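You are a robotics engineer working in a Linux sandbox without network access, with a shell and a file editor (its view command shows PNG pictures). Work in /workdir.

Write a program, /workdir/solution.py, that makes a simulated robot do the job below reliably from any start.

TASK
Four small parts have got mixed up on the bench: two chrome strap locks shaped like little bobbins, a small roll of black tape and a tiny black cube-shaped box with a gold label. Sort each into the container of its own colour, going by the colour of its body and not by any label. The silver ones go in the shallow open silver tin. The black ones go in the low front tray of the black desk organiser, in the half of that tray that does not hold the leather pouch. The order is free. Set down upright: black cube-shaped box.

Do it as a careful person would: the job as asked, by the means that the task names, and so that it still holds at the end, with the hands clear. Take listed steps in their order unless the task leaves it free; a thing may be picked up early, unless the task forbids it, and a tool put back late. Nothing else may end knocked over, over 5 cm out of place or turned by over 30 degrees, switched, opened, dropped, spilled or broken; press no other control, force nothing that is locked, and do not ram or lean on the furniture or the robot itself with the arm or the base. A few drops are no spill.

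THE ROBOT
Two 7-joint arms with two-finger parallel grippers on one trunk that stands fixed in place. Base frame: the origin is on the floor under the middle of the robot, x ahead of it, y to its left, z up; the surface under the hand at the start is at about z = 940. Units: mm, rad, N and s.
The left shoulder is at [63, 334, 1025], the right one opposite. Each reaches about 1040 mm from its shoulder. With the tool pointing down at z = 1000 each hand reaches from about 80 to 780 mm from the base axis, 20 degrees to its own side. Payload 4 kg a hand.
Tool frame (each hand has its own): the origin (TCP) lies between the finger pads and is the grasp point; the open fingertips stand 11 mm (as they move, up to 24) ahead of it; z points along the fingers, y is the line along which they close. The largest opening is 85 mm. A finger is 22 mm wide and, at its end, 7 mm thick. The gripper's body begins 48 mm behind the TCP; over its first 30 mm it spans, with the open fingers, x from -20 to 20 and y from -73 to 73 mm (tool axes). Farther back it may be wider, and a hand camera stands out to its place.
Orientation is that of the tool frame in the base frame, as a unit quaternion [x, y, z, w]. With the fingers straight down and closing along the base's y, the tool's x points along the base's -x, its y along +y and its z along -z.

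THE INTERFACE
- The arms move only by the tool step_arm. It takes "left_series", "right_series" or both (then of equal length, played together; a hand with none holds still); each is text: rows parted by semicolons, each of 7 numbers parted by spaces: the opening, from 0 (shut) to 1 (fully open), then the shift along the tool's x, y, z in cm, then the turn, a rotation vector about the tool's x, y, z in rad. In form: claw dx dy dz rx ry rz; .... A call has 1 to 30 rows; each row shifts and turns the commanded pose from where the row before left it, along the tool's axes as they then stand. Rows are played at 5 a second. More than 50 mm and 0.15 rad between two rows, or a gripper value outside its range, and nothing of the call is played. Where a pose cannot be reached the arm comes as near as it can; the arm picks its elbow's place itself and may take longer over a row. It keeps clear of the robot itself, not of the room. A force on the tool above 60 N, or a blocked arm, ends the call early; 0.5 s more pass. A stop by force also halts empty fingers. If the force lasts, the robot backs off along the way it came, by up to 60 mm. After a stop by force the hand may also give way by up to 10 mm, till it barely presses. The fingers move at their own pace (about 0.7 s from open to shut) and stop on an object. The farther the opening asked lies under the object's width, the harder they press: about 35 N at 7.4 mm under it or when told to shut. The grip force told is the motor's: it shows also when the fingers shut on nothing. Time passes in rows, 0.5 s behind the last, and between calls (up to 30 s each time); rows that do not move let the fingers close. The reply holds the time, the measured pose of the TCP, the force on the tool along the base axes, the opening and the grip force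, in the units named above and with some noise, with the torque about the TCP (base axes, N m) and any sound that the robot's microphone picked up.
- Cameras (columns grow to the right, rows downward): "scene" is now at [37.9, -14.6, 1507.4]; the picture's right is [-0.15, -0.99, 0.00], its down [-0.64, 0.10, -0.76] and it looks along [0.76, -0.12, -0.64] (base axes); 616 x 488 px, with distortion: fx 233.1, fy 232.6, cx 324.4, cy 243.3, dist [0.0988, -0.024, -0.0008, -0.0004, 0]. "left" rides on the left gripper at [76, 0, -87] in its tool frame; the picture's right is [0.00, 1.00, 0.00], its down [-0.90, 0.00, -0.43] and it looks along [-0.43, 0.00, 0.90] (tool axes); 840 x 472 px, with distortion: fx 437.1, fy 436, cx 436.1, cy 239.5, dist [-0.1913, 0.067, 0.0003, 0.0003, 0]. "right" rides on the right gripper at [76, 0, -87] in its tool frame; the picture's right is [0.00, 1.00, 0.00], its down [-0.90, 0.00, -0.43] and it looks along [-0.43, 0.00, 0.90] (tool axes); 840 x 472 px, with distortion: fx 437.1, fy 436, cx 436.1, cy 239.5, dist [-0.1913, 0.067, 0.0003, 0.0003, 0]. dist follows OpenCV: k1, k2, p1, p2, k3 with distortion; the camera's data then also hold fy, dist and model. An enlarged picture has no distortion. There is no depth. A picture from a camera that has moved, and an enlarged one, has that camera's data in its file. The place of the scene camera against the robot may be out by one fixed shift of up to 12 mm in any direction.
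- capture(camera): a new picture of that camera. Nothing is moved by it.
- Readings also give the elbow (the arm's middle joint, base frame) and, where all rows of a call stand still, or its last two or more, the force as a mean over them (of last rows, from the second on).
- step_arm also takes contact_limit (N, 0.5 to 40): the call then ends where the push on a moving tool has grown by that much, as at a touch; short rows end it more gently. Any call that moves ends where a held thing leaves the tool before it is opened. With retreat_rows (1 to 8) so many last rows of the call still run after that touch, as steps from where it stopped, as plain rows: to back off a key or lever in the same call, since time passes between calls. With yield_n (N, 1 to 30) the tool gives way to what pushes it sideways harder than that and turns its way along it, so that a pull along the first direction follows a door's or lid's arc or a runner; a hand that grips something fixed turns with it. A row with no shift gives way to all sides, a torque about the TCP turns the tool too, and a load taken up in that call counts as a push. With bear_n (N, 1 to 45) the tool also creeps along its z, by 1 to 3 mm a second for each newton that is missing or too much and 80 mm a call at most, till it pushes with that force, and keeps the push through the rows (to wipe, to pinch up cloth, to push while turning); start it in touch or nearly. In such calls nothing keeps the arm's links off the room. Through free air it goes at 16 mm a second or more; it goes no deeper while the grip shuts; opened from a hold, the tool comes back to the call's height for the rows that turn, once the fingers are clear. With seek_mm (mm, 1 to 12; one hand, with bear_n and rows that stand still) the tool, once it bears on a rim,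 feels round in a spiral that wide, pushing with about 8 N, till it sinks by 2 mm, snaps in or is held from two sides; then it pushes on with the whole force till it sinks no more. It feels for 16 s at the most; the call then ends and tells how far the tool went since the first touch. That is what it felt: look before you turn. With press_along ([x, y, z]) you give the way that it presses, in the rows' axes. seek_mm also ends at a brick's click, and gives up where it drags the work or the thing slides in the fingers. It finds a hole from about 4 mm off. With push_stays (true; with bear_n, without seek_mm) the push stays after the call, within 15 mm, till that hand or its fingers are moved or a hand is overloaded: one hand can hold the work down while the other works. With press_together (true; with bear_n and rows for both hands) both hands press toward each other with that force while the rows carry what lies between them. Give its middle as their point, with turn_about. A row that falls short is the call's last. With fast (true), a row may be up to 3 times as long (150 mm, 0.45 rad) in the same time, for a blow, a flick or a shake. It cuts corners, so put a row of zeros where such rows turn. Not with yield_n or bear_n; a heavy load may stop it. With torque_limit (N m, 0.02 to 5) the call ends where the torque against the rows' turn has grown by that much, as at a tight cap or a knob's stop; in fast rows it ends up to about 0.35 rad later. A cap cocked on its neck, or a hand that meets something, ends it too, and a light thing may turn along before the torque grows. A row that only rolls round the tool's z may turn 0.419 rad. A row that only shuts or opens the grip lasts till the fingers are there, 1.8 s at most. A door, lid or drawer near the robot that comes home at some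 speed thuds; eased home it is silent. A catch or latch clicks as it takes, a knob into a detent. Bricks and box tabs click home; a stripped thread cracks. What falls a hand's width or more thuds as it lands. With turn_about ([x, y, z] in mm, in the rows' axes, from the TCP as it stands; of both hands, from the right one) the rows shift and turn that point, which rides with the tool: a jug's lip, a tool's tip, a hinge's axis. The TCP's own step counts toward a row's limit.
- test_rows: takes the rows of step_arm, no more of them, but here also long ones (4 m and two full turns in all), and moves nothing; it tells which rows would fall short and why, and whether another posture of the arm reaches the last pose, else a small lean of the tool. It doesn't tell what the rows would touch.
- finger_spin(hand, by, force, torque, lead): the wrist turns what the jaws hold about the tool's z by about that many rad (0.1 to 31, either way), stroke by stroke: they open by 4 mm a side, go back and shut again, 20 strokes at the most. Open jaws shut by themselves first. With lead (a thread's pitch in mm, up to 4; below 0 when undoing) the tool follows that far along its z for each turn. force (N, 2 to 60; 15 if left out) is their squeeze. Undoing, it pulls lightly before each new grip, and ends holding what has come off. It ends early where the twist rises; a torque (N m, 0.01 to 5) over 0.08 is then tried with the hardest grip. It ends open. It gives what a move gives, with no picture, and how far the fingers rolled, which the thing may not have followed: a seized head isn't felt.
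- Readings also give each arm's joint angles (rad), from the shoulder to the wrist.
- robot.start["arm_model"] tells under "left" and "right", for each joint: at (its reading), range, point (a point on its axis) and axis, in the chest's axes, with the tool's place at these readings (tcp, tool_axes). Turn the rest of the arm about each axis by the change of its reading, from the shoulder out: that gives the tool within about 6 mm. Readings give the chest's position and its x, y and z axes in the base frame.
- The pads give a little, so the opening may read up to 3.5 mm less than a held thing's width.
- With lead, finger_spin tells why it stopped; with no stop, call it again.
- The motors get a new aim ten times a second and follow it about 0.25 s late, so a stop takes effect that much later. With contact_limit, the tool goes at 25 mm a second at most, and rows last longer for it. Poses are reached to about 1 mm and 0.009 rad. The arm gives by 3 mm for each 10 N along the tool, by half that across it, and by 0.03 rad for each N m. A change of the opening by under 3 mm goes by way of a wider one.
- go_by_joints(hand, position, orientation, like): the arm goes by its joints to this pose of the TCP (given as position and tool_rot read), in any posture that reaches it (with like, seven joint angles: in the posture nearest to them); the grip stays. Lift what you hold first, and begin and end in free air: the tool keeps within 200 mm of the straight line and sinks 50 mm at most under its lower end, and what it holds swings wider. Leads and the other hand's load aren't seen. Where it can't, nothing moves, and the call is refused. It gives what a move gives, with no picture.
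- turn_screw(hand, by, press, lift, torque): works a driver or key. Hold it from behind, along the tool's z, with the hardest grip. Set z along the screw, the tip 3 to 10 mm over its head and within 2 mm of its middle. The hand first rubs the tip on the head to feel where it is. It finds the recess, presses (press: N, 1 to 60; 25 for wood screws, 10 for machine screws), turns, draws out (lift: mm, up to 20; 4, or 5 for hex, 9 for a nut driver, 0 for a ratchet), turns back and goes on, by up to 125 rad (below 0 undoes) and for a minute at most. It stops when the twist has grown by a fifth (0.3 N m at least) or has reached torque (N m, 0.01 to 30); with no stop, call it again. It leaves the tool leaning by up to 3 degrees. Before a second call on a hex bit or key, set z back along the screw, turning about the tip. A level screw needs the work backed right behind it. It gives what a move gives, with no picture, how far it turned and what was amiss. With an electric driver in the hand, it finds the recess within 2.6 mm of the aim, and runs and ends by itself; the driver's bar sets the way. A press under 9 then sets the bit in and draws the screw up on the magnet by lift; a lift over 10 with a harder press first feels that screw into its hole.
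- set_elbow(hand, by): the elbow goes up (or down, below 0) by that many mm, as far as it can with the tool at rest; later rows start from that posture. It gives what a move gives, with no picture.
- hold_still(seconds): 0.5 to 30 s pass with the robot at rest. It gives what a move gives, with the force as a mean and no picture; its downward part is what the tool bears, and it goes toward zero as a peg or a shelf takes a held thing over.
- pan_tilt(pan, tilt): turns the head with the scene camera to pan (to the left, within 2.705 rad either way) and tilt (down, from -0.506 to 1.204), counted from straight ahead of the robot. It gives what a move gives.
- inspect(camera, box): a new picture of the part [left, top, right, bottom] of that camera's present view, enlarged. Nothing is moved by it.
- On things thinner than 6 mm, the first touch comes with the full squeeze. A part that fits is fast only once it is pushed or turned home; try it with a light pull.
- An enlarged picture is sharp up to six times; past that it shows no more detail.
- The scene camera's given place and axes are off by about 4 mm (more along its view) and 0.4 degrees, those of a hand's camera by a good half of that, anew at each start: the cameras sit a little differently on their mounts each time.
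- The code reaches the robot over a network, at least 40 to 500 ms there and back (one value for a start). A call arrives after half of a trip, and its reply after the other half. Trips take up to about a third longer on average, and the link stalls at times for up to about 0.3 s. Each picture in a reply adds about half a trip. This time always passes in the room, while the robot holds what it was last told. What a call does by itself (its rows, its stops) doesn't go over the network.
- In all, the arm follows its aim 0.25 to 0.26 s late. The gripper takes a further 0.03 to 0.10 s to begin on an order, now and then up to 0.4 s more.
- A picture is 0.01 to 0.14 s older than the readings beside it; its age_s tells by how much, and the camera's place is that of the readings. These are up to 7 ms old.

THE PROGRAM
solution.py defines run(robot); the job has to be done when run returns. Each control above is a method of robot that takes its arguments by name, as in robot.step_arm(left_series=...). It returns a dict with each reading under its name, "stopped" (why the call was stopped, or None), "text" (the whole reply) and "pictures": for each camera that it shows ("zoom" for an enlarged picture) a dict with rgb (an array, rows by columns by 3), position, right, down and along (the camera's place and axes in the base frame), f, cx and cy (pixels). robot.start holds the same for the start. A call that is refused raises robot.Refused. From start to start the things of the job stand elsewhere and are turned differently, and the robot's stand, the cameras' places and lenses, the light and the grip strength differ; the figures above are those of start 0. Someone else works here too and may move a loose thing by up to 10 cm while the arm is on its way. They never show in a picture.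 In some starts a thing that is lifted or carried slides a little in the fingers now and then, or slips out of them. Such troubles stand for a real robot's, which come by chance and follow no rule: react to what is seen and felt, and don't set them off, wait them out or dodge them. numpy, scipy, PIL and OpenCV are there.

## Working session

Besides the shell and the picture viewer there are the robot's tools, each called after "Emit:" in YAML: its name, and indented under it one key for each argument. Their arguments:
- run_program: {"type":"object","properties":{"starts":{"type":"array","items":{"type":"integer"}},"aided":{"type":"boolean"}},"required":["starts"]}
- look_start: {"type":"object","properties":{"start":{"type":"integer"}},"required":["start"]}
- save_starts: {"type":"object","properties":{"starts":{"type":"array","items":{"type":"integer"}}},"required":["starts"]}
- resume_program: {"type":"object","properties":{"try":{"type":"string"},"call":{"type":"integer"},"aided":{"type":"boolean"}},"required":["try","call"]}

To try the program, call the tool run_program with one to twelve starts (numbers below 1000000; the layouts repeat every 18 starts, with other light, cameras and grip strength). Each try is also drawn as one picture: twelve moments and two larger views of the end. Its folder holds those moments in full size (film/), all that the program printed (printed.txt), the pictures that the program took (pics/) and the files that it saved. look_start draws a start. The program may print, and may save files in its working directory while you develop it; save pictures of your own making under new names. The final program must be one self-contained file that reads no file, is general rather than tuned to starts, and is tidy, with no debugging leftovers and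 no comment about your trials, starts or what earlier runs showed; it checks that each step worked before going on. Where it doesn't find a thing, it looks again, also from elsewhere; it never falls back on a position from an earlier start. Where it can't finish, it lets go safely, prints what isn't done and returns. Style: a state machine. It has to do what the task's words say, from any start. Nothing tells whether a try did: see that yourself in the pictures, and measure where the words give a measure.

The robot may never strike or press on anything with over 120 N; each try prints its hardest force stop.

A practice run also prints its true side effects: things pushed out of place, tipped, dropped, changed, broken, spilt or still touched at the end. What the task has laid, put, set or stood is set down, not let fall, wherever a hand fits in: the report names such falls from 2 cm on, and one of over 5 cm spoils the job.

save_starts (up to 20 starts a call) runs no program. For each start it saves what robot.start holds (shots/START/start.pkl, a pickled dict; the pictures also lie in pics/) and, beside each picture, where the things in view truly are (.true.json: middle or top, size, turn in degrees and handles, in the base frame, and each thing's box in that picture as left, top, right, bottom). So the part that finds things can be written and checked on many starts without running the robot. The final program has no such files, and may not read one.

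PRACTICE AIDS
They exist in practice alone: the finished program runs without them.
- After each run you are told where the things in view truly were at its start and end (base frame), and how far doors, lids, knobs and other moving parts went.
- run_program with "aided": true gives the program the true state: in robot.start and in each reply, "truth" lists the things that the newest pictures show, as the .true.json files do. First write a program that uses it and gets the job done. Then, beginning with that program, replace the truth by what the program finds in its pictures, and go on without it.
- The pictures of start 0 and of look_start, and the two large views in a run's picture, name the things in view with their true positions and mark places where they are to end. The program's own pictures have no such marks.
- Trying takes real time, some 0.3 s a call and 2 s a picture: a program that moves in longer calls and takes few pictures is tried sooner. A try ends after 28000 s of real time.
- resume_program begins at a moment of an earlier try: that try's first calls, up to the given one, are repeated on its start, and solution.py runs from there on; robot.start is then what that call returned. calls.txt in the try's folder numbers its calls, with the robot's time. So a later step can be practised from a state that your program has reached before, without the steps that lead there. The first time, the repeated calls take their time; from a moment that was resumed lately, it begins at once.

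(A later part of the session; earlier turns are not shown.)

View /workdir/runs/010_start3/film.png

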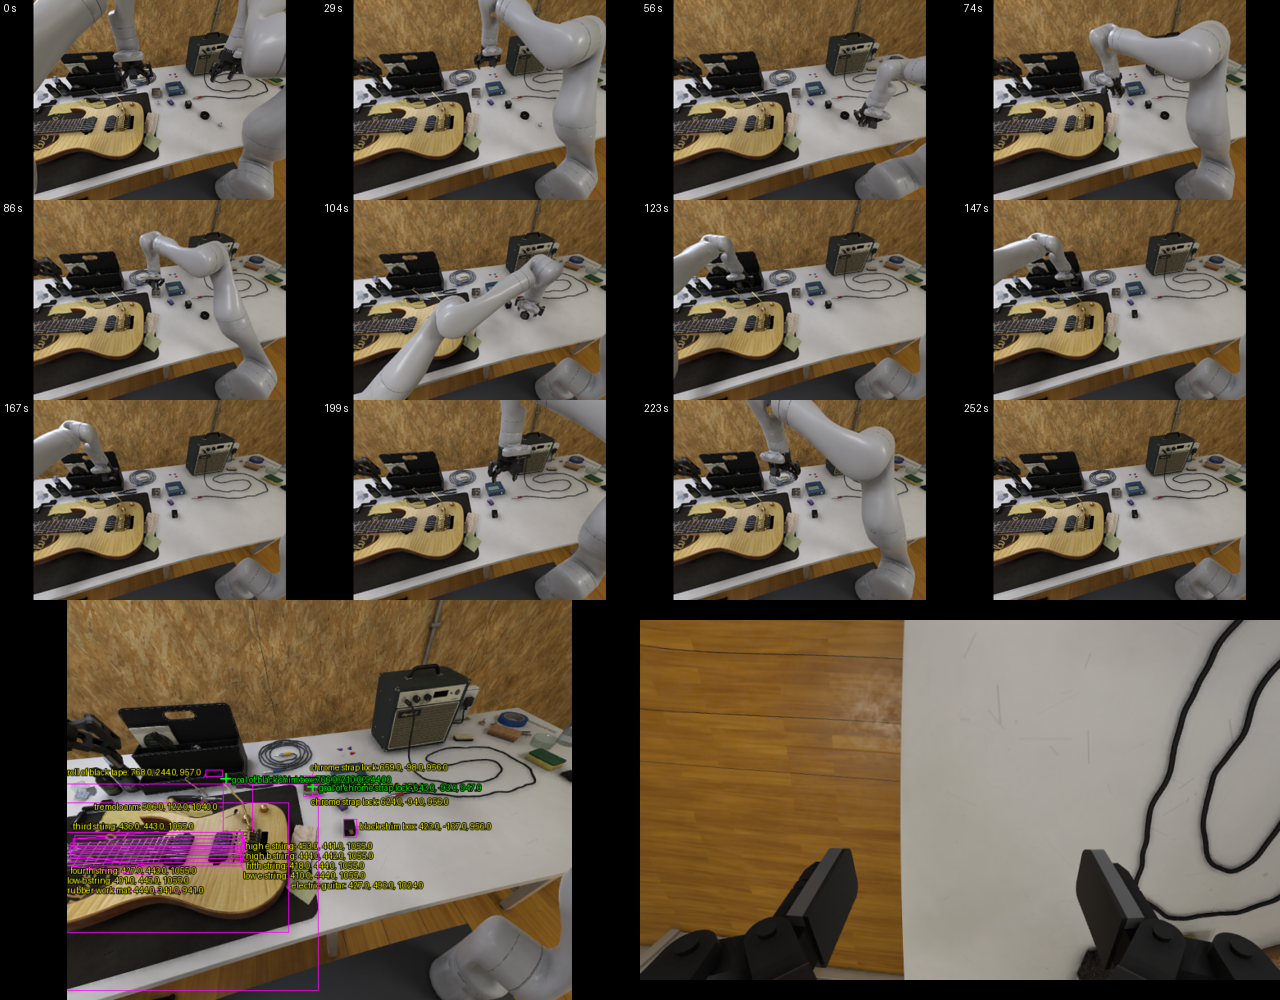

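```bash
cd /workdir; cat src/a_head.py src/b_see.py
```

```text
"""Sort the strap locks into the tin, and the tape and the box into the organiser's front tray.

Things are found by fitting their outlines to the hand cameras' pictures. A state machine
(class Job) takes one part at a time through approach, grasp, carry, set down and verify.
Lengths are in mm and angles in rad, in the robot's base frame.
"""
from collections import namedtuple
from enum import Enum, auto
from functools import partial
from itertools import islice, product

import cv2
import numpy as np
from scipy.spatial.transform import Rotation

BENCH = 940.0
UP = np.array([0.0, 0.0, 1.0])
rad = np.radians


# ---------------------------------------------------------------- geometry

def wrap(angle, period=2 * np.pi):
    return (angle + period / 2) % period - period / 2


def ramp(value, zero, one):
    """0 at `zero`, 1 at `one`, linear in between."""
    return np.clip((value - zero) / (one - zero), 0, 1)


def apart(a, b):
    """Distance between two points as seen from above."""
    return float(np.hypot(a[0] - b[0], a[1] - b[1]))


def turned(yaw):
    c, s = np.cos(yaw), np.sin(yaw)
    return np.array([[c, -s, 0], [s, c, 0], [0, 0, 1]])


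def block(xs, ys, zs):
    """All points with these coordinates."""
    return np.stack(np.meshgrid(xs, ys, zs, indexing='ij'), -1).reshape(-1, 3).astype(float)


def grid(half, step):
    """A level square of offsets round the origin."""
    line = np.arange(-half, half + step / 2, step)
    return block(line, line, [0])


def rings(radius, *heights):
    angles = np.arange(24) * np.pi / 12
    return np.vstack([np.c_[radius * np.cos(angles), radius * np.sin(angles), np.full(24, z)]
                      for z in heights])


def spaced(corners, count):
    """Evenly spaced points along a closed polygon."""
    corners = np.vstack([corners, corners[:1]])
    run = np.r_[0, np.cumsum(np.linalg.norm(np.diff(corners, axis=0), axis=1))]
    stops = np.arange(count) * run[-1] / count
    return np.column_stack([np.interp(stops, run, column) for column in corners.T])


def oblong(half_x, half_y, radius, height, count):
    """A level loop in the form of a rectangle with round corners."""
    corner = rings(radius, height)
    return spaced(corner + np.sign(corner.round(6)) * [half_x - radius, half_y - radius, 0], count)


def toppled(pieces, angle):
    """A model after falling over toward its x axis."""
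    middle = UP * np.vstack(pieces)[:, 2].max() / 2
    pieces = [Rotation.from_rotvec([0, angle, 0]).apply(piece - middle) for piece in pieces]
    return [piece - UP * np.vstack(pieces)[:, 2].min() for piece in pieces]


def tip_ahead(opening):
    """How far the fingertips stand ahead of the TCP; the fingers swing on parallel links."""
    return np.sqrt(57.15 ** 2 - (opening / 2 - 5.4) ** 2) - 32.4


class Pose(namedtuple('Pose', 'at yaw lean')):
    """A hand pose with the fingers closing along a level line.

    With yaw and lean 0 they point down and close along y; lean swings them toward the yaw.
    """

    @property
    def axes(self):
        c, s = np.cos(self.lean), np.sin(self.lean)
        return turned(self.yaw) @ np.array([[-c, 0, s], [0, 1, 0], [-s, 0, -c]])

    def moved(self, shift):
        return self._replace(at=self.at + shift)

    def raised(self, distance):
        return self.moved(UP * distance)

    def backed(self, distance):
        return self.moved(-self.axes[:, 2] * distance)


def through(poses, step):
    """The way from the first pose through the others, in small steps."""
    path = []
    for start, end in zip(poses, poses[1:]):
        count = np.ceil(max(1, np.linalg.norm(end.at - start.at) / step,
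                            np.hypot(end.yaw - start.yaw, end.lean - start.lean) / 0.13))
        path += [Pose(*(a + (b - a) * k for a, b in zip(start, end))) for k in np.arange(1, count + 1) / count]
    return path


def pose_at(x, y, z, yaw_degrees, lean_degrees):
    return Pose(np.array([x, y, z], float), rad(yaw_degrees), rad(lean_degrees))


# ---------------------------------------------------------------- seeing

class View:
    """A hand camera's picture, freed of distortion, and the layers that the scores read.

    clear:  1 where the picture shows the room, 0 outside it and on the hand or its load
    tone:   log brightness, 0 on the bare bench
    warmth: log of red over blue, 0 on the bare bench
    tint:   strength of any colour
    busy:   strength of fine detail
    """

    def __init__(self, picture, hand, opening, loaded):
        axes = np.array([picture['right'], picture['down'], picture['along']], float)
        self.eye, self.along, self.f = np.array(picture['position'], float), axes[2], picture['f']
        lens = np.array([[self.f, 0, picture['cx']], [0, picture['fy'], picture['cy']], [0, 0, 1]])
        rgb = np.asarray(picture['rgb'], np.float32)
        height, width = rgb.shape[:2]
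        wider = lens + [[0, 0, width // 10], [0, 0, height // 10], [0, 0, 0]]
        maps = cv2.initUndistortRectifyMap(lens, np.array(picture['dist'], float), None, wider,
                                           (width + width // 5, height + height // 5), cv2.CV_32FC1)
        self.matrix = wider @ np.c_[axes, -axes @ self.eye]
        self.clear = cv2.remap(np.ones((height, width), np.float32), *maps, cv2.INTER_NEAREST)
        self._hide_hand(hand, opening, loaded)

        rgb = self._blur(cv2.remap(rgb, *maps, cv2.INTER_LINEAR, borderMode=cv2.BORDER_REPLICATE), 0.8)
        logs = np.log(rgb / self._bench_colour(rgb) + 0.04).astype(np.float32)
        self.tone = logs.mean(2)
        self.warmth = logs[..., 0] - logs[..., 2]
        self.tint = np.ptp(self._blur(logs, 1.5), axis=2)
        self.busy = self._blur(abs(self.tone - self._blur(self.tone, 2)), 1.2)
        self._edges = {}

    @staticmethod
    def _blur(layer, sigma):
        return cv2.GaussianBlur(layer, (0, 0), sigma)

    def _hide_hand(self, hand, opening, loaded):
        gap = opening / 2
        pad = block((-12, 12), (gap - 1, gap + 13), (-14, tip_ahead(opening) + 1))
        links = np.vstack([block((-12, 12), (gap, gap + 20), [-2]),
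                           block((-17, 17), (gap - 1, gap + 35), [-22]),
                           block((-20, 20), (gap / 2, 64), [-48])])
        solids = [solid * [1, side, 1] for solid in (pad, links) for side in (1, -1)]
        if loaded:
            solids.append(block((-gap - 4, gap + 4), (-gap - 4, gap + 4), (0, 52)))
        for solid in solids:
            hull = cv2.convexHull(self.project(hand.at + solid @ hand.axes.T))
            cv2.fillConvexPoly(self.clear, hull.astype(np.int32), 0)

    def _bench_colour(self, rgb):
        """The bench is the light, colourless part of the picture."""
        pixels = rgb[self.clear > 0][::17]
        colour = np.ptp(pixels, axis=1) / (pixels.mean(1) + 1)
        grey = pixels[colour <= max(0.27, np.percentile(colour, 20))]
        return np.median(grey[grey.mean(1) >= 0.55 * np.percentile(grey.mean(1), 95)], axis=0) + 1

    def project(self, points):
        seen = points @ self.matrix[:, :3].T + self.matrix[:, 3]
        return (seen[..., :2] / np.maximum(seen[..., 2:], 1)).astype(np.float32)

    @staticmethod
    def read(layer, pixels):
        """A layer's values at a table of pixel places."""
        return cv2.remap(layer, pixels.astype(np.float32), None, cv2.INTER_LINEAR)

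    def slant(self, points):
        """Tangent of the angle between the line of sight and the vertical."""
        offset = points - self.eye
        return np.hypot(offset[..., 0], offset[..., 1]) / -offset[..., 2]

    def loop(self, points):
        """Pixel places and outward normals of a level loop."""
        return self._with_normals(self.project(points), (1, -1))

    def outline(self, points, count):
        """Pixel places and outward normals along the silhouette of a convex solid."""
        return self._with_normals(spaced(cv2.convexHull(self.project(points))[:, 0], count), (-1, 1))

    @staticmethod
    def _with_normals(pixels, handed):
        normals = (np.roll(pixels, 1, 0) - np.roll(pixels, -1, 0))[:, ::-1] * handed
        return pixels, normals / (np.hypot(*normals.T)[:, None] + 1e-6)

    def aligned(self, pixels, normals, blur, faint):
        """1 where a clear edge has these normals, 0 where there is none, -1 where one crosses."""
        blur = max(round(blur), 0.7)
        if blur not in self._edges:
            gx, gy = (cv2.Sobel(self.tone, -1, *order, scale=1 / 8) for order in ((1, 0), (0, 1)))
            self._edges[blur] = self._blur(np.dstack([gx * gx - gy * gy, 2 * gx * gy, gx * gx + gy * gy]), blur)
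        straight, diagonal, strength = np.moveaxis(self.read(self._edges[blur], pixels), -1, 0)
        x, y = normals.T
        return (straight * (x * x - y * y) + diagonal * 2 * x * y) / (strength + faint ** 2)

    def bare(self, pixels):
        """1 where the picture shows bare bench."""
        return (ramp(self.read(self.tone, pixels), -1.1, -0.7) * ramp(self.read(self.tint, pixels), 0.3, 0.15)
                * ramp(self.read(self.busy, pixels), 0.05, 0.02))


# A score tells, from 0 to 1, how well a model fits a view. It takes the model's pieces in the
# base frame, and tries them at many shifts (in pixels) at once. `px` is the size of a
# millimetre in pixels; `slack` is how many millimetres an edge may be off.

def saturate(value, half):
    value = np.maximum(value, 0)
    return value / (value + half)


def mean_seen(values, seen, least):
    """Mean over the points in view; it falls off when less than the share `least` is in view."""
    return (values * seen).sum(1) / np.maximum(seen.sum(1), least * seen.shape[1])


def all_round(values, seen, least, sectors=8):
    """Like mean_seen, but low unless all stretches of the outline agree."""
    values, seen = (a.reshape(len(a), sectors, -1).mean(2) for a in (values * seen, seen))
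    missing = np.sqrt(mean_seen((1 - values / (seen + 1e-3)) ** 2, seen, 0.01))
    return np.maximum(1 - missing, 0) * ramp(seen.mean(1), least - 0.25, least)


def surroundings(view, pieces, shifts, px):
    """The share of bare bench just outside a model's silhouette."""
    pixels, normals = view.outline(np.vstack(pieces), 24)
    near, far = (pixels + normals * (gap * px + 3) + shifts for gap in (2, 6))
    even = ramp(abs(view.read(view.tone, near) - view.read(view.tone, far)), 0.45, 0.2)
    grey = ramp(view.read(view.tint, near), 0.3, 0.15)
    return mean_seen(view.bare(far) * even * grey, view.read(view.clear, near) * view.read(view.clear, far), 0.4)


def edge_score(view, pieces, shifts, px, slack):
    """Edges along level loops, whatever lies behind them."""
    pixels, normals = map(np.vstack, zip(*map(view.loop, pieces)))
    pixels = pixels + shifts
    return all_round(view.aligned(pixels, normals, slack * px / 3, 0.02), view.read(view.clear, pixels), 0.8)


def dark_score(view, pieces, shifts, px, slack, count=48):
    """A black silhouette before something lighter."""
    pixels, normals = view.outline(pieces[0], count)
    inner, outer = (pixels + normals * gap * px + shifts for gap in (-slack, slack))
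    tone = view.read(view.tone, inner)
    black = ramp(tone, -0.45, -0.95) * ramp(view.read(view.tint, inner), 0.6, 0.35)
    contrast = saturate(view.read(view.tone, outer) - tone, 0.3)
    return mean_seen(black * contrast, view.read(view.clear, inner) * view.read(view.clear, outer), 0.75)


def box_score(view, pieces, shifts, px, slack):
    """A black box that shows gold where the lid faces the camera, and none on its base."""
    _, lid, base = pieces
    axis, sight = lid.mean(0) - base.mean(0), view.eye - lid.mean(0)
    facing = axis @ sight / np.linalg.norm(axis) / np.linalg.norm(sight)
    pixels = view.project(lid if facing > 0 else base) + shifts
    gold = ramp(view.read(view.warmth, pixels), 0.08, 0.16) * ramp(view.read(view.tone, pixels), -1.5, -1.1)
    wrong = mean_seen(abs(gold - (facing > 0)), view.read(view.clear, pixels), 0.5)
    return dark_score(view, pieces, shifts, px, slack) * (1 - 0.5 * wrong * ramp(abs(facing), 0.1, 0.3))


def label_score(view, pieces, shifts, px, slack):
    """The gold label on the box's black lid."""
    pixels, normals = view.loop(pieces[0])
    inner, outer = (pixels + normals * gap * px + shifts for gap in (-slack, slack))
    contrast = saturate(view.read(view.tone, inner) - view.read(view.tone, outer), 0.3)
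    return all_round(contrast * ramp(view.read(view.warmth, inner), 0, 0.12), view.read(view.clear, inner), 0.9)


def chrome_score(view, pieces, shifts, px, slack):
    """Glinting edges all round each piece."""
    score = 1
    for piece in pieces:
        pixels, normals = view.outline(piece, 16)
        pixels = pixels + shifts
        edges = view.aligned(pixels, normals, slack * px / 3, 0.02)
        glints = saturate(view.read(view.busy, pixels - normals * px) - 0.008, 0.015)
        score = score * all_round(0.7 * edges + 0.3 * glints, view.read(view.clear, pixels), 0.9, 4)
    return score ** (1 / len(pieces))


def lock_score(view, pieces, shifts, px, slack):
    """A chrome thing that is neither black nor coloured, alone on the bench."""
    inner = np.vstack([p - n * px for p, n in (view.outline(piece, 16) for piece in pieces)]) + shifts
    tone, tint = np.sort(view.read(view.tone, inner)), np.sort(view.read(view.tint, inner))
    darkest, middle = tone[:, 3], tone[:, 16]
    silver = ramp(middle - darkest, 1.1, 0.7) * ramp(middle, -1.2, -0.8) * ramp(tint[:, -5], 0.7, 0.45)
    alone = ramp(surroundings(view, pieces, shifts, px), 0.2, 0.8)
    return chrome_score(view, pieces, shifts, px, slack) * silver * alone


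def tin_score(view, pieces, shifts, px, slack):
    """A sharp grey rim round a smooth floor; the far wall is darker than the bench behind it."""
    pixels, normals = view.loop(pieces[0])
    far_side = ((pixels - view.project(pieces[1])) * normals).sum(1) > 0
    floor = (pixels + pixels.mean(0)) / 2 + shifts
    inner, outer = (pixels + normals * gap * px + shifts for gap in (-slack, slack))
    tone = view.read(view.tone, inner)
    step = view.read(view.tone, outer) - tone
    rim = (np.maximum(view.aligned(pixels + shifts, normals, slack * px / 3, 0.04), 0)
           * np.where(far_side, 0.6 + 0.4 * step / (abs(step) + 0.1), 0.8)
           * ramp(tone, -2.1, -1.7) * ramp(view.read(view.tint, inner), 0.6, 0.4))
    rim = all_round(rim, view.read(view.clear, inner) * view.read(view.clear, outer), 0.55)
    tone = view.read(view.tone, floor)
    smooth = mean_seen(ramp(abs(tone - np.roll(tone, 1, 1)), 0.2, 0.08), view.read(view.clear, floor), 0.1)
    return rim * ramp(smooth, 0.3, 0.7) * (0.7 + 0.3 * surroundings(view, pieces, shifts, px))


class Grip(namedtuple('Grip', 'widths opening tip ahead leans every')):
    """How a part is taken: the range of widths it may read, the opening before the grasp, the
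    fingertips' height above its foot and their place ahead of its middle, the leans that suit
    it (degrees), and the angle between two yaws at which the fingers fit it."""


class Shape(namedtuple('Shape', 'kind pieces score least step span turns grip lying', defaults=(None, False))):
    """A thing in one stance: its model, the score and the least of it that counts, the search
    step, and the span of yaws that is tried in so many turns."""

    @property
    def height(self):
        return max(piece[:, 2].max() for piece in self.pieces)

    @property
    def radius(self):
        return max(np.hypot(*piece.T[:2]).max() for piece in self.pieces)


LOCKS, TAPE, BOX, TIN, TRAY = 'strap lock', 'roll of tape', 'box', 'tin', 'organiser'

LOCK_GRIP = Grip((9, 26), 40, 9, 0, (0, 8, 16, 24, 32, 40), rad(15))
TAPE_GRIP = Grip((45, 53), 76, 4, 3, (14, 17, 20), rad(15))
BOX_GRIP = Grip((28, 36), 58, 20, 0, (18, 22, 26, 30), rad(90))

BOX_MODEL = [block((-15.6, 15.6), (-15.6, 15.6), (0, 43.5))] + [
    block((-6, 0, 6), (-6, 0, 6), [z]) for z in (43.5, 0)]

STANDING_LOCK = Shape(LOCKS, [rings(9, 0.5, 5.5), rings(5.4, 22.5, 23.3)], lock_score, 0.41, 2, 0, 1, LOCK_GRIP)
LYING_LOCK = Shape(LOCKS, toppled([rings(9, 0, 5.5), rings(6, 5.5, 23.5)], rad(99)), lock_score, 0.4, 2,
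                   2 * np.pi, 8, LOCK_GRIP._replace(tip=2, opening=44, every=np.pi), True)
FLAT_TAPE = Shape(TAPE, [rings(25, 0, 18)], dark_score, 0.6, 4, 0, 1, TAPE_GRIP)
TAPE_FACE = Shape(TAPE, [rings(25, 18), rings(11, 18)], edge_score, 0.52, 3, 0, 1, TAPE_GRIP)
STANDING_BOX = Shape(BOX, BOX_MODEL, box_score, 0.55, 4, np.pi / 2, 4, BOX_GRIP)
BOX_LABEL = Shape(BOX, [oblong(13, 9, 1, 44, 24)], label_score, 0.58, 3, np.pi, 8, BOX_GRIP)
LYING_BOX = Shape(BOX, toppled(BOX_MODEL, rad(90)), box_score, 0.55, 4, 2 * np.pi, 16,
                  BOX_GRIP._replace(tip=8, leans=(0, 10, 20), every=np.pi), True)
OPEN_TIN = Shape(TIN, [oblong(41.5, 29, 10, z, 48) for z in (19, 0)], tin_score, 0.5, 4, np.pi, 14)
FRONT_TRAY = Shape(TRAY, [block((0, 64), (-156, 156), (0, 49))], partial(dark_score, count=120), 0.41, 4,
                   rad(24), 6)

ON_BENCH = {LOCKS: [STANDING_LOCK, LYING_LOCK], TAPE: [FLAT_TAPE, TAPE_FACE],
            BOX: [STANDING_BOX, BOX_LABEL, LYING_BOX]}
IN_CONTAINER = {LOCKS: [STANDING_LOCK._replace(score=chrome_score, least=0.46),
                        LYING_LOCK._replace(score=chrome_score, least=0.56)],
                TAPE: [TAPE_FACE], BOX: [BOX_LABEL]}


class Find(namedtuple('Find', 'score shape at yaw')):
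    """A shape at a place; `at` is its foot."""

    def place(self, local):
        return self.at + np.asarray(local, float) @ turned(self.yaw).T

    def local(self, point):
        return (point - self.at) @ turned(self.yaw)

    @property
    def good(self):
        return self.score >= self.shape.least

    @property
    def merit(self):
        """From one side a lying thing can look like a standing one, which is the likelier."""
        return self.score - 0.08 * self.shape.lying


def best_fit(view, shape, at, yaws, offsets, slack):
    middle = at + UP * np.vstack(shape.pieces)[:, 2].mean()
    shifts = (view.project(middle + offsets) - view.project(middle))[:, None]
    px = view.f / max((middle - view.eye) @ view.along, 50)
    scores = np.array([shape.score(view, [at + piece @ turned(yaw).T for piece in shape.pieces], shifts, px, slack)
                       for yaw in yaws])
    turn, offset = np.unravel_index(scores.argmax(), scores.shape)
    return Find(float(scores[turn, offset]), shape, at + offsets[offset], yaws[turn])


def refine(view, find):
    """The best fit within a few millimetres and degrees of an earlier find."""
    shape = find.shape
    fan = np.linspace(-0.65, 0.65, 5) * shape.span / shape.turns if shape.span else np.zeros(1)
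    for scale, slack in ((1, 2.5), (0.5, 1.8), (0.2, 1.6)):
        step = shape.step * scale / 2
        find = best_fit(view, shape, find.at, find.yaw + fan * scale, grid(3 * step, step), slack)
    return find


def distinct(finds, gap=18):
    """The finds, best first, without those that repeat a better one."""
    kept = []
    for find in sorted(finds, key=lambda find: -find.merit):
        if all(apart(find.at, other.at) > gap for other in kept):
            kept.append(find)
    return kept


def rough_fit(view, shape, at, half):
    yaws = (np.arange(shape.turns) - shape.turns // 2) * shape.span / shape.turns
    return best_fit(view, shape, at, yaws, grid(half, shape.step), 3)


def fit_near(view, shape, at, half=16):
    """The best fit of a shape, in any yaw, close to a given place."""
    return refine(view, rough_fit(view, shape, at, half))


def search(view, shape, centre, half):
    """The best fits of a shape in a wide square round `centre`."""
    cells = centre + grid(half - 20, 40)
    detail = cv2.dilate(view.busy * view.clear, np.ones((31, 31), np.uint8))
    detail = view.read(detail, view.project(cells[:, None] + grid(14, 14) + UP * 15)).max(1)
    rough = [rough_fit(view, shape, cell, 20) for cell in cells[(detail > 0.025) & (view.slant(cells) < 1.9)]]
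    return distinct(refine(view, find) for find in sorted(rough, key=lambda find: -find.score)[:6])


def confirmed(views, find):
    """A find scored by its two best views, so that a likeness from one side does not count."""
    body = find.place(np.vstack(find.shape.pieces))
    fits = [refine(view, find) for view in views
            if view.read(view.clear, view.project(body)[None]).mean() > 0.9 and view.slant(find.at) < 1.5]
    fits = sorted(fits, key=lambda fit: -fit.score)[:2]
    if not fits:
        return find._replace(score=0.8 * find.score)
    return fits[0]._replace(score=(fits[0].score + max(fits[-1].score, 0.6 * fits[0].score)) / 2)


class BenchMap:
    """Where the bench has been seen bare, in square cells."""

    CELL = 4
    XS, YS = np.arange(100, 960, CELL), np.arange(-640, 340, CELL)

    def __init__(self):
        self.points = block(self.XS, self.YS, [BENCH]).reshape(len(self.XS), len(self.YS), 3)
        self.bare = np.zeros(self.points.shape[:2], bool)

    def add(self, view):
        pixels = view.project(self.points)
        self.bare |= (view.bare(pixels) * view.read(view.clear, pixels) > 0.6) & (view.slant(self.points) < 1.3)

    def room(self, things, taken):
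        """A function that tells how far points are from the nearest obstacle, once `taken` is gone."""
        gone = np.linalg.norm(self.points[..., :2] - taken.at[:2], axis=2) < taken.shape.radius + 12
        bare = (self.bare | gone).astype(np.uint8)
        for thing in things:
            outline = self._cells(thing.place(np.vstack(thing.shape.pieces)))
            cv2.fillConvexPoly(bare, cv2.convexHull(outline[:, ::-1].copy()), 0)
        distances = cv2.distanceTransform(bare, cv2.DIST_L2, 5) * self.CELL
        return lambda points: distances[tuple(self._cells(points).T)]

    def _cells(self, points):
        cells = ((points[..., :2] - self.points[0, 0, :2]) / self.CELL).round()
        return np.clip(cells, 0, np.array(self.bare.shape) - 1).astype(np.int32)
```

```bash
cd /workdir; cat src/c_arm.py src/d_plan.py
```

```text
# ---------------------------------------------------------------- moving

class Setback(Exception):
    """A step did not go as planned."""


class Arm:
    """One arm, moved through lists of poses."""

    FULL_OPENING = 85.0
    TRAVEL_HEIGHT = BENCH + 185

    def __init__(self, robot, side, ready, parked):
        self.robot, self.side, self.ready, self.parked = robot, side, ready, parked
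        self.sign = 1 if side == 'left' else -1
        model = robot.start['arm_model'][side]
        shoulder, elbow, wrist = np.array(model['point'])[[1, 3, 5]]
        self.shoulder = shoulder + robot.start['chest position']
        self.upper, self.fore, self.hand = np.linalg.norm(
            [elbow - shoulder, wrist - elbow, model['tcp'] - wrist], axis=1)
        self.opening = self.FULL_OPENING
        self.trail = []
        self._read(robot.start, 0.0)
        self._aim_here()

    def _read(self, reply, yaw_near):
        self.axes = Rotation.from_quat(reply[f'{self.side}_tool_rot']).as_matrix()
        yaw = yaw_near + wrap(np.arctan2(-self.axes[0, 1], self.axes[1, 1]) - yaw_near)
        lean = np.arctan2(-self.axes[2, 0], -self.axes[2, 2])
        self.pose = Pose(np.array(reply[f'{self.side}_position'], float), yaw, lean)
        self.width = reply[f'{self.side}_gripper_width']
        self.holds = self.width > 5 and reply[f'{self.side}_gripper_force'] > 5

    def _aim_here(self):
        """Rows count from the commanded pose, which is kept here as a place and axes."""
        self.aim = self.pose.at, self.axes

    def _joints(self, pose):
        """The joint angles that reach a pose with the elbow up, and the wrist's place from the shoulder."""
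        _, closing, fingers = pose.axes.T
        wrist = pose.at - self.hand * fingers - self.shoulder
        span, azimuth = np.linalg.norm(wrist), np.arctan2(wrist[1], wrist[0])
        rise = np.arccos(np.clip((self.upper ** 2 + span ** 2 - self.fore ** 2) / (2 * self.upper * span), -1, 1))
        pitch = np.arccos(wrist[2] / span) - rise
        upper = turned(azimuth) @ [np.sin(pitch), 0, np.cos(pitch)]
        fore = wrist - self.upper * upper
        fore /= np.linalg.norm(fore)
        hinge = np.cross(fore, fingers)
        twist = np.arctan2(np.cross(closing, hinge) @ fingers, closing @ hinge)
        twist = self.sign * (pose.yaw - azimuth + wrap(twist - pose.yaw + azimuth))
        elbow, bend = np.arccos(np.clip([upper @ fore, fore @ fingers], -1, 1))
        return np.array([-self.sign * azimuth, pitch, 0, elbow, 0, bend, np.pi - twist]), wrist

    def reaches(self, *poses, swivel=False):
        """Whether the poses are within easy reach; with `swivel` the elbow may help the wrist to roll."""
        for pose in poses:
            joints, wrist = self._joints(pose)
            if not (275 < np.linalg.norm(wrist) < 727 and np.hypot(*wrist[:2]) > 110 and joints[5] < 2
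                    and rad(-150) < joints[6] < rad(188 if swivel else 170)):
                return False
        return True

    def drawn_back(self, pose, height=TRAVEL_HEIGHT):
        """The pose drawn back along the fingers toward a height, as far as the arm reaches."""
        while pose.at[2] < height and self.reaches(pose.backed(10), swivel=True):
            pose = pose.backed(10)
        return pose

    def vantages(self, point):
        """Poses from which the camera sees a point of the bench, each from another side."""
        azimuth = np.arctan2(*(point - self.shoulder)[1::-1])
        fans = [[Pose(point, azimuth + self.sign * rad(turn), rad(lean)).backed(170 / np.cos(rad(lean)))
                 for lean in (0, 10, 20, 30)] for turn in (15, 55, 95)]
        return [reached[0] for fan in fans for reached in [list(filter(self.reaches, fan))] if reached]

    def move(self, *poses, step=45, touch=None):
        """Go through the poses. With `touch` (N), stop at a touch and tell whether there was one."""
        path = through([self.pose._replace(at=self.aim[0]), *poses], step)
        limit = {'contact_limit': touch} if touch else {}
        for first in range(0, len(path), 30):
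            part = path[first:first + 30]
            reply = self.robot.step_arm(**self._series(part), **limit)
            here = np.array(reply[f'{self.side}_position'])
            misses = np.linalg.norm([pose.at for pose in part] - here, axis=1)
            arrived = not reply['stopped'] and misses[-1] < 10
            last = len(part) - 1 if arrived else misses.argmin()
            self._read(reply, part[last].yaw)
            self.trail += [] if touch else part[:last + 1]
            if not arrived or abs(self.pose.yaw - part[-1].yaw) > 0.1:
                self._aim_here()
                if touch and 'as was asked' in (reply['stopped'] or ''):
                    return True
                raise Setback(reply['stopped'] or f'the {self.side} arm fell short')
            self._aim_between(part[-1])
        return False

    def _aim_between(self, goal):
        """Trust the commanded pose more than the noisy reading, without drifting off it."""
        error = Rotation.from_matrix(goal.axes.T @ self.axes).as_rotvec()
        self.aim = goal.at + 0.2 * (self.pose.at - goal.at), goal.axes @ Rotation.from_rotvec(0.2 * error).as_matrix()

    def _series(self, poses):
        (at, axes), rows = self.aim, []
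        for pose in poses:
            turn = Rotation.from_matrix(axes.T @ pose.axes).as_rotvec()
            rows.append([self.opening / self.FULL_OPENING, *(axes.T @ (pose.at - at) / 10), *turn])
            at, axes = pose.at, pose.axes
        return {f'{self.side}_series': '; '.join(' '.join(f'{value:.5f}' for value in row) for row in rows)}

    def travel(self, pose, opening=FULL_OPENING):
        """Take the empty hand up, over and down to a pose."""
        if self.is_parked and self.parked is not self.ready:
            self.swing(self.ready)
        up, over = self.drawn_back(self.pose), self.drawn_back(pose)
        self.opening = opening
        if self.reaches(*through([up, over], 45), swivel=True):
            self.move(up, over, pose)
        else:
            self.move(up)
            self.swing(over)
            self.move(pose)

    def swing(self, pose):
        """Go to a pose high over the bench by the joints, which also sets the posture right."""
        like = np.clip(self._joints(pose)[0], -3.04, 3.04)
        try:
            reply = self.robot.go_by_joints(hand=self.side, position=pose.at.tolist(), like=like.tolist(),
                                            orientation=Rotation.from_matrix(pose.axes).as_quat().tolist())
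        except self.robot.Refused:
            self.move(pose)
            return
        self._read(reply, pose.yaw)
        self._aim_here()
        if reply['stopped']:
            raise Setback(reply['stopped'])

    @property
    def is_parked(self):
        return np.linalg.norm(self.pose.at - self.parked.at) < 20

    def park(self):
        if not self.is_parked:
            self.travel(self.ready)
        if not self.is_parked:
            self.swing(self.parked)

    def grip(self, opening):
        """Set the fingers, wait for them and read the hand."""
        self.opening = float(np.clip(opening, 0, self.FULL_OPENING))
        row = f'{self.opening / self.FULL_OPENING:.4f} 0 0 0 0 0 0'
        self._read(self.robot.step_arm(**{f'{self.side}_series': row}), self.pose.yaw)

    def look(self):
        picture = self.robot.capture(camera=self.side)['pictures'][self.side]
        return View(picture, self.pose, self.width, self.holds)


# ---------------------------------------------------------------- planning

HOVER, NEAR = 75, 30                        # the hand looks at a part from so far back
CARRY_HEIGHT = 58                           # of a part's foot above the bench
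FLOOR = {TIN: 4, TRAY: 8, None: 0}          # of a goal above the bench; None is the bench itself
GATE = {TIN: 25, TRAY: 56, None: 20}        # the last stretch, which goes straight down
TIN_WALLS = np.array([41.5, 29])
TRAY_SPOTS = {TAPE: (35, 57), BOX: (34, 108)}   # behind the tray's front, and from its middle
TRAY_LANE = (-26, -183)                     # where the bare strip along the tray's front begins
QUARTER_TURNS = ((-45, 45), (-55, 35), (45, -45), (35, -55))


def holding(find, yaw, lean):
    """The pose of a hand that holds a part."""
    grip = find.shape.grip
    tips = find.at + turned(yaw) @ [grip.ahead, 0, grip.tip + 11 * abs(np.sin(lean))]
    return Pose(tips, yaw, lean).backed(tip_ahead(np.mean(grip.widths)))


def fitting_yaws(find):
    every = find.shape.grip.every
    count = rad(300) // every
    return wrap(find.yaw, every) + every * np.arange(-count, count + 1)


def clutter(pose, opening, room):
    """How near the fingers, the hand, the camera and its line of sight come to other things."""
    gap = opening / 2
    points = pose.at + np.vstack([
        block((-11, 11), (-gap - 6, -gap, gap, gap + 6), [tip_ahead(opening)]),
        block([0], (-gap - 30, gap + 30), [-22]),
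        block((-20, 20), (-70, 70), [-60]),
        block([85], (-45, 0, 45), [-75]),
        [[15, 0, -5], [28, 0, -25]]]) @ pose.axes.T
    return (ramp(points[:, 2], BENCH + 110, BENCH + 30) ** 3 * ramp(room(points), 10, 0)).sum()


class Part:
    """One of the things to sort, and where it was last seen."""

    def __init__(self, kind, goal):
        self.kind, self.goal = kind, goal
        self.find = None
        self.done = False
        self.tries = 0


class Transfer(namedtuple('Transfer', 'arm goal source grasp target release')):
    """An arm takes a part from `source` to `target`, which is in the goal or on the bench."""

    def aimed_at(self, find):
        turn = wrap(find.yaw - self.source.yaw, find.shape.grip.every)
        return self._replace(source=find, grasp=holding(find, self.grasp.yaw + turn, self.grasp.lean))

    def gripped_at(self, at):
        """The release moves ahead by as much as the hand has stood ahead of its aim at the grasp."""
        ahead = (at - self.grasp.at) @ turned(self.grasp.yaw) * [1, 0, 0]
        return self._replace(release=self.release.moved(turned(self.release.yaw) @ ahead))

    @property
    def lifted(self):
        return self.grasp.backed(CARRY_HEIGHT / np.cos(self.grasp.lean))

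    @property
    def gate(self):
        return self.release.raised(GATE[self.goal])


class Scene:
    """What is known of the bench, and the plans that follow from it."""

    def __init__(self, left, right):
        self.arms = {TIN: (right, left), TRAY: (left, right)}
        self.parts = [Part(LOCKS, TIN), Part(LOCKS, TIN), Part(TAPE, TRAY), Part(BOX, TRAY)]
        self.map = BenchMap()
        self.tin = self.tray = self.free_side = None
        self.failed_grasps = []

    @property
    def complete(self):
        return bool(self.tin) and all(part.find for part in self.parts)

    def others(self, part):
        return [other.find for other in self.parts if other.find and other is not part]

    def room(self, part):
        return self.map.room(self.others(part) + ([self.tin] if self.tin else []), part.find)

    def in_tin(self, point, margin):
        return bool(self.tin) and (abs(self.tin.local(point)[:2]) < TIN_WALLS + margin).all()

    def in_organiser(self, point):
        return bool(self.tray) and (abs(self.tray.local(point)[:2] - [100, 0]) < [100, 160]).all()

    def is_loose(self, find, part):
        """Whether a find is outside the part's container, and is none of the other parts."""
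        return (not self.in_organiser(find.at) and not (part.goal == TIN and self.in_tin(find.at, 5))
                and all(apart(find.at, other.at) > other.shape.radius + 6 for other in self.others(part)))

    def take_stock(self, views, centre, half):
        """Find the tin and the parts that have not been seen yet."""
        def candidates(shape):
            finds = distinct(find for view in views for find in search(view, shape, centre, half))
            return [find for find in distinct(confirmed(views, find) for find in finds[:10]) if find.good]

        self.tin = self.tin or next(iter(candidates(OPEN_TIN)), None)
        missing = [part for part in self.parts if not part.find]
        finds = {kind: candidates(ON_BENCH[kind][0]) for kind in {part.kind for part in missing}}
        for part in reversed(missing):
            part.find = next((find for find in finds[part.kind] if self.is_loose(find, part)), None)

    def likely(self, part, finds):
        """The finds that may be a lost part; it takes more where the bench was never seen bare."""
        room = self.room(part)
        return distinct(find for find in finds if self.is_loose(find, part)
                        and find.score - 0.1 * (room(find.at) < 8) >= find.shape.least)

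    def move_tin(self, tin):
        """Take the tin, and what lies in it, to be at a new place."""
        tin = tin._replace(yaw=self.tin.yaw + wrap(tin.yaw - self.tin.yaw, np.pi))
        for part in self.parts:
            if part.done and part.goal == TIN:
                part.find = part.find._replace(at=tin.place(self.tin.local(part.find.at)))
        self.tin = tin

    def container_middle(self, part):
        return self.tin.at if part.goal == TIN else self.tray.place([33, 80 * self.free_side, 0])

    def tick_off(self, part, view):
        """Mark a part as done if a view shows it in its container, beside those that came before."""
        shapes = IN_CONTAINER[part.kind]
        if part.goal == TIN:
            places = self.tin.place(block((-24, -8, 8, 24), (-10, 10), [FLOOR[TIN]]))
            finds = [fit_near(view, shape, place, 8) for shape in shapes for place in places]
            finds = [find for find in finds if self.in_tin(find.at, -7)]
        else:
            places = self.tray.place(block([33], self.free_side * np.array([40, 66, 92, 118]), [FLOOR[TRAY]]))
            finds = [fit_near(view, shape, place) for shape in shapes for place in places]
        finds = distinct([find for find in finds if find.good], 16)
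        expected = [other for other in self.parts if other.kind == part.kind and (other.done or other is part)]
        if len(finds) >= len(expected):
            for other, find in zip(expected, finds):
                other.find, other.done = find, True
        return part.done

    def plan(self, part):
        """The next transfer for a part: into its container, or else to a better place on the bench."""
        room = self.room(part)
        direct = self._onward(part, part.find, room)
        if direct:
            return direct
        find = part.find
        leans = [(lean, lean) for lean in find.shape.grip.leans]
        relays = self._transfers(part, find, None, self._free_spots(find, find.shape, room), leans, room)
        return next((relay for relay in islice(relays, 30) if self._onward(part, relay.target, room)), None)

    def replan(self, part, transfer):
        """A transfer that is under way, with a new release in the tin; the held lock may tilt a little."""
        room, arm = self.room(part), transfer.arm
        options = [(cost + 5 * abs(pose.lean - transfer.grasp.lean) + 0.1 * abs(pose.yaw - arm.pose.yaw), pose, target)
                   for lean in LOCK_GRIP.leans if abs(lean - np.degrees(transfer.grasp.lean)) < 25
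                   for cost, pose, target in self._releases(arm, TIN, self._spots(part, transfer.source), lean, room)]
        if not options:
            raise Setback('the tin is out of reach')
        _, release, target = min(options, key=lambda option: option[0])
        return transfer._replace(release=release, target=target)

    def _onward(self, part, find, room):
        """The best transfer that stands a lying box up, or that takes any other part to its container."""
        if find.shape is LYING_BOX:
            options = self._transfers(part, find, None, self._free_spots(find, STANDING_BOX, room), QUARTER_TURNS, room)
        else:
            leans = [(lean, lean) for lean in find.shape.grip.leans]
            options = self._transfers(part, find, part.goal, self._spots(part, find), leans, room)
        return next(options, None)

    def _spots(self, part, find):
        if part.goal == TIN:
            return [find._replace(at=self.tin.place([x, 0, FLOOR[TIN]])) for x in (-17, 17)]
        x, y = TRAY_SPOTS[part.kind]
        return [find._replace(at=self.tray.place([x, y * self.free_side, FLOOR[TRAY]]))]

    @staticmethod
    def _free_spots(find, shape, room):
        """Roomy places in the middle of the bench, which both arms reach."""
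        places = block(np.arange(300, 600, 15), np.arange(-320, -30, 15), [BENCH])
        spots = [Find(min(free, 90) - 0.1 * apart(place, find.at), shape, place, 0.0)
                 for place, free in zip(places, room(places)) if free > 40]
        return distinct(spots, 70)[:4]

    def _grasps(self, arm, find, lean, room):
        for yaw in fitting_yaws(find):
            pose = holding(find, yaw, rad(lean))
            if arm.reaches(pose, pose.backed(HOVER)):
                failures = sum(other is arm and apart(pose.at, failed.at) < 30 and abs(yaw - failed.yaw) < 0.5
                               for other, failed in self.failed_grasps)
                yield clutter(pose, find.shape.grip.opening, room) + 0.05 * abs(yaw) + failures, pose

    def _releases(self, arm, goal, spots, lean, room):
        yaws = [self.tray.yaw] if goal == TRAY else rad(np.arange(-270, 271, 15))
        for spot, yaw in product(spots, yaws):
            pose = holding(spot, yaw, rad(lean))
            gate = pose.raised(GATE[goal])
            if goal == TRAY and arm.reaches(pose, gate, swivel=True):
                yield 0, pose, spot
            elif arm.reaches(pose, gate, gate.backed(60)):
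                pinch = self._pinch(spot, yaw) if goal == TIN else 0
                yield pinch + 0.3 * clutter(pose, spot.shape.grip.widths[1], room), pose, spot

    def _pinch(self, spot, yaw):
        """How tight it gets for the fingers and the lock, between the tin's walls and the other lock."""
        points = spot._replace(yaw=yaw).place(block((-11, 0, 11), (-19, 0, 19), [0]))
        gaps = [(TIN_WALLS - abs(self.tin.local(points)[:, :2])).min()]
        gaps += [apart(point, part.find.at) - part.find.shape.radius
                 for part in self.parts if part.done and part.goal == TIN for point in points]
        return ramp(min(gaps), 10, -20) * 3

    def _transfers(self, part, find, goal, spots, leans, room):
        """The transfers that are within reach, best first."""
        options = []
        for (arm_rank, arm), (lean, last_lean) in product(enumerate(self.arms[part.goal]), leans):
            if goal == TRAY and arm_rank:
                continue
            releases = list(self._releases(arm, goal, spots, last_lean, room))
            for cost, grasp in self._grasps(arm, find, lean, room) if releases else ():
                if lean != last_lean and grasp.axes[:, 2] @ turned(find.yaw)[:, 0] > 0:
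                    continue
                for more, release, spot in releases:
                    turn = release.yaw - grasp.yaw
                    options.append((cost + more + 0.1 * abs(turn) + (last_lean / 40) ** 2 + 2 * arm_rank,
                                    Transfer(arm, goal, find, grasp, spot._replace(yaw=find.yaw + turn), release)))
        options.sort(key=lambda option: option[0])
        return (transfer for _, transfer in options[:60] if self.route(transfer, transfer.lifted, room))

    def route(self, transfer, start, room):
        """The way of a held part to above its target, as much as may be over bare bench; or None."""
        gate = transfer.gate
        if transfer.goal == TRAY:
            x, first = TRAY_LANE
            ending = [gate.moved(self.tray.place([x, y, FLOOR[TRAY]]) - transfer.target.at)
                      for y in (first, self.tray.local(transfer.target.at)[1])]
        else:
            rise = CARRY_HEIGHT - FLOOR[transfer.goal] - GATE[transfer.goal]
            ending = [gate.backed(rise / np.cos(gate.lean))]
        middle = Pose(*((a + b) / 2 for a, b in zip(start, ending[0])))

        def cost(via):
            legs = (np.linspace(via.at, end.at, 12) for end in (start, ending[0]))
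            return sum(apart(leg[0], leg[-1]) * (1 + 2 * ramp(room(leg), 35, 0).mean()) for leg in legs)

        for via in sorted((middle.moved(offset) for offset in grid(120, 40)), key=cost)[:12]:
            if transfer.arm.reaches(*through([start, via, *ending], 60), swivel=True):
                return [via, *ending]
        return None
```

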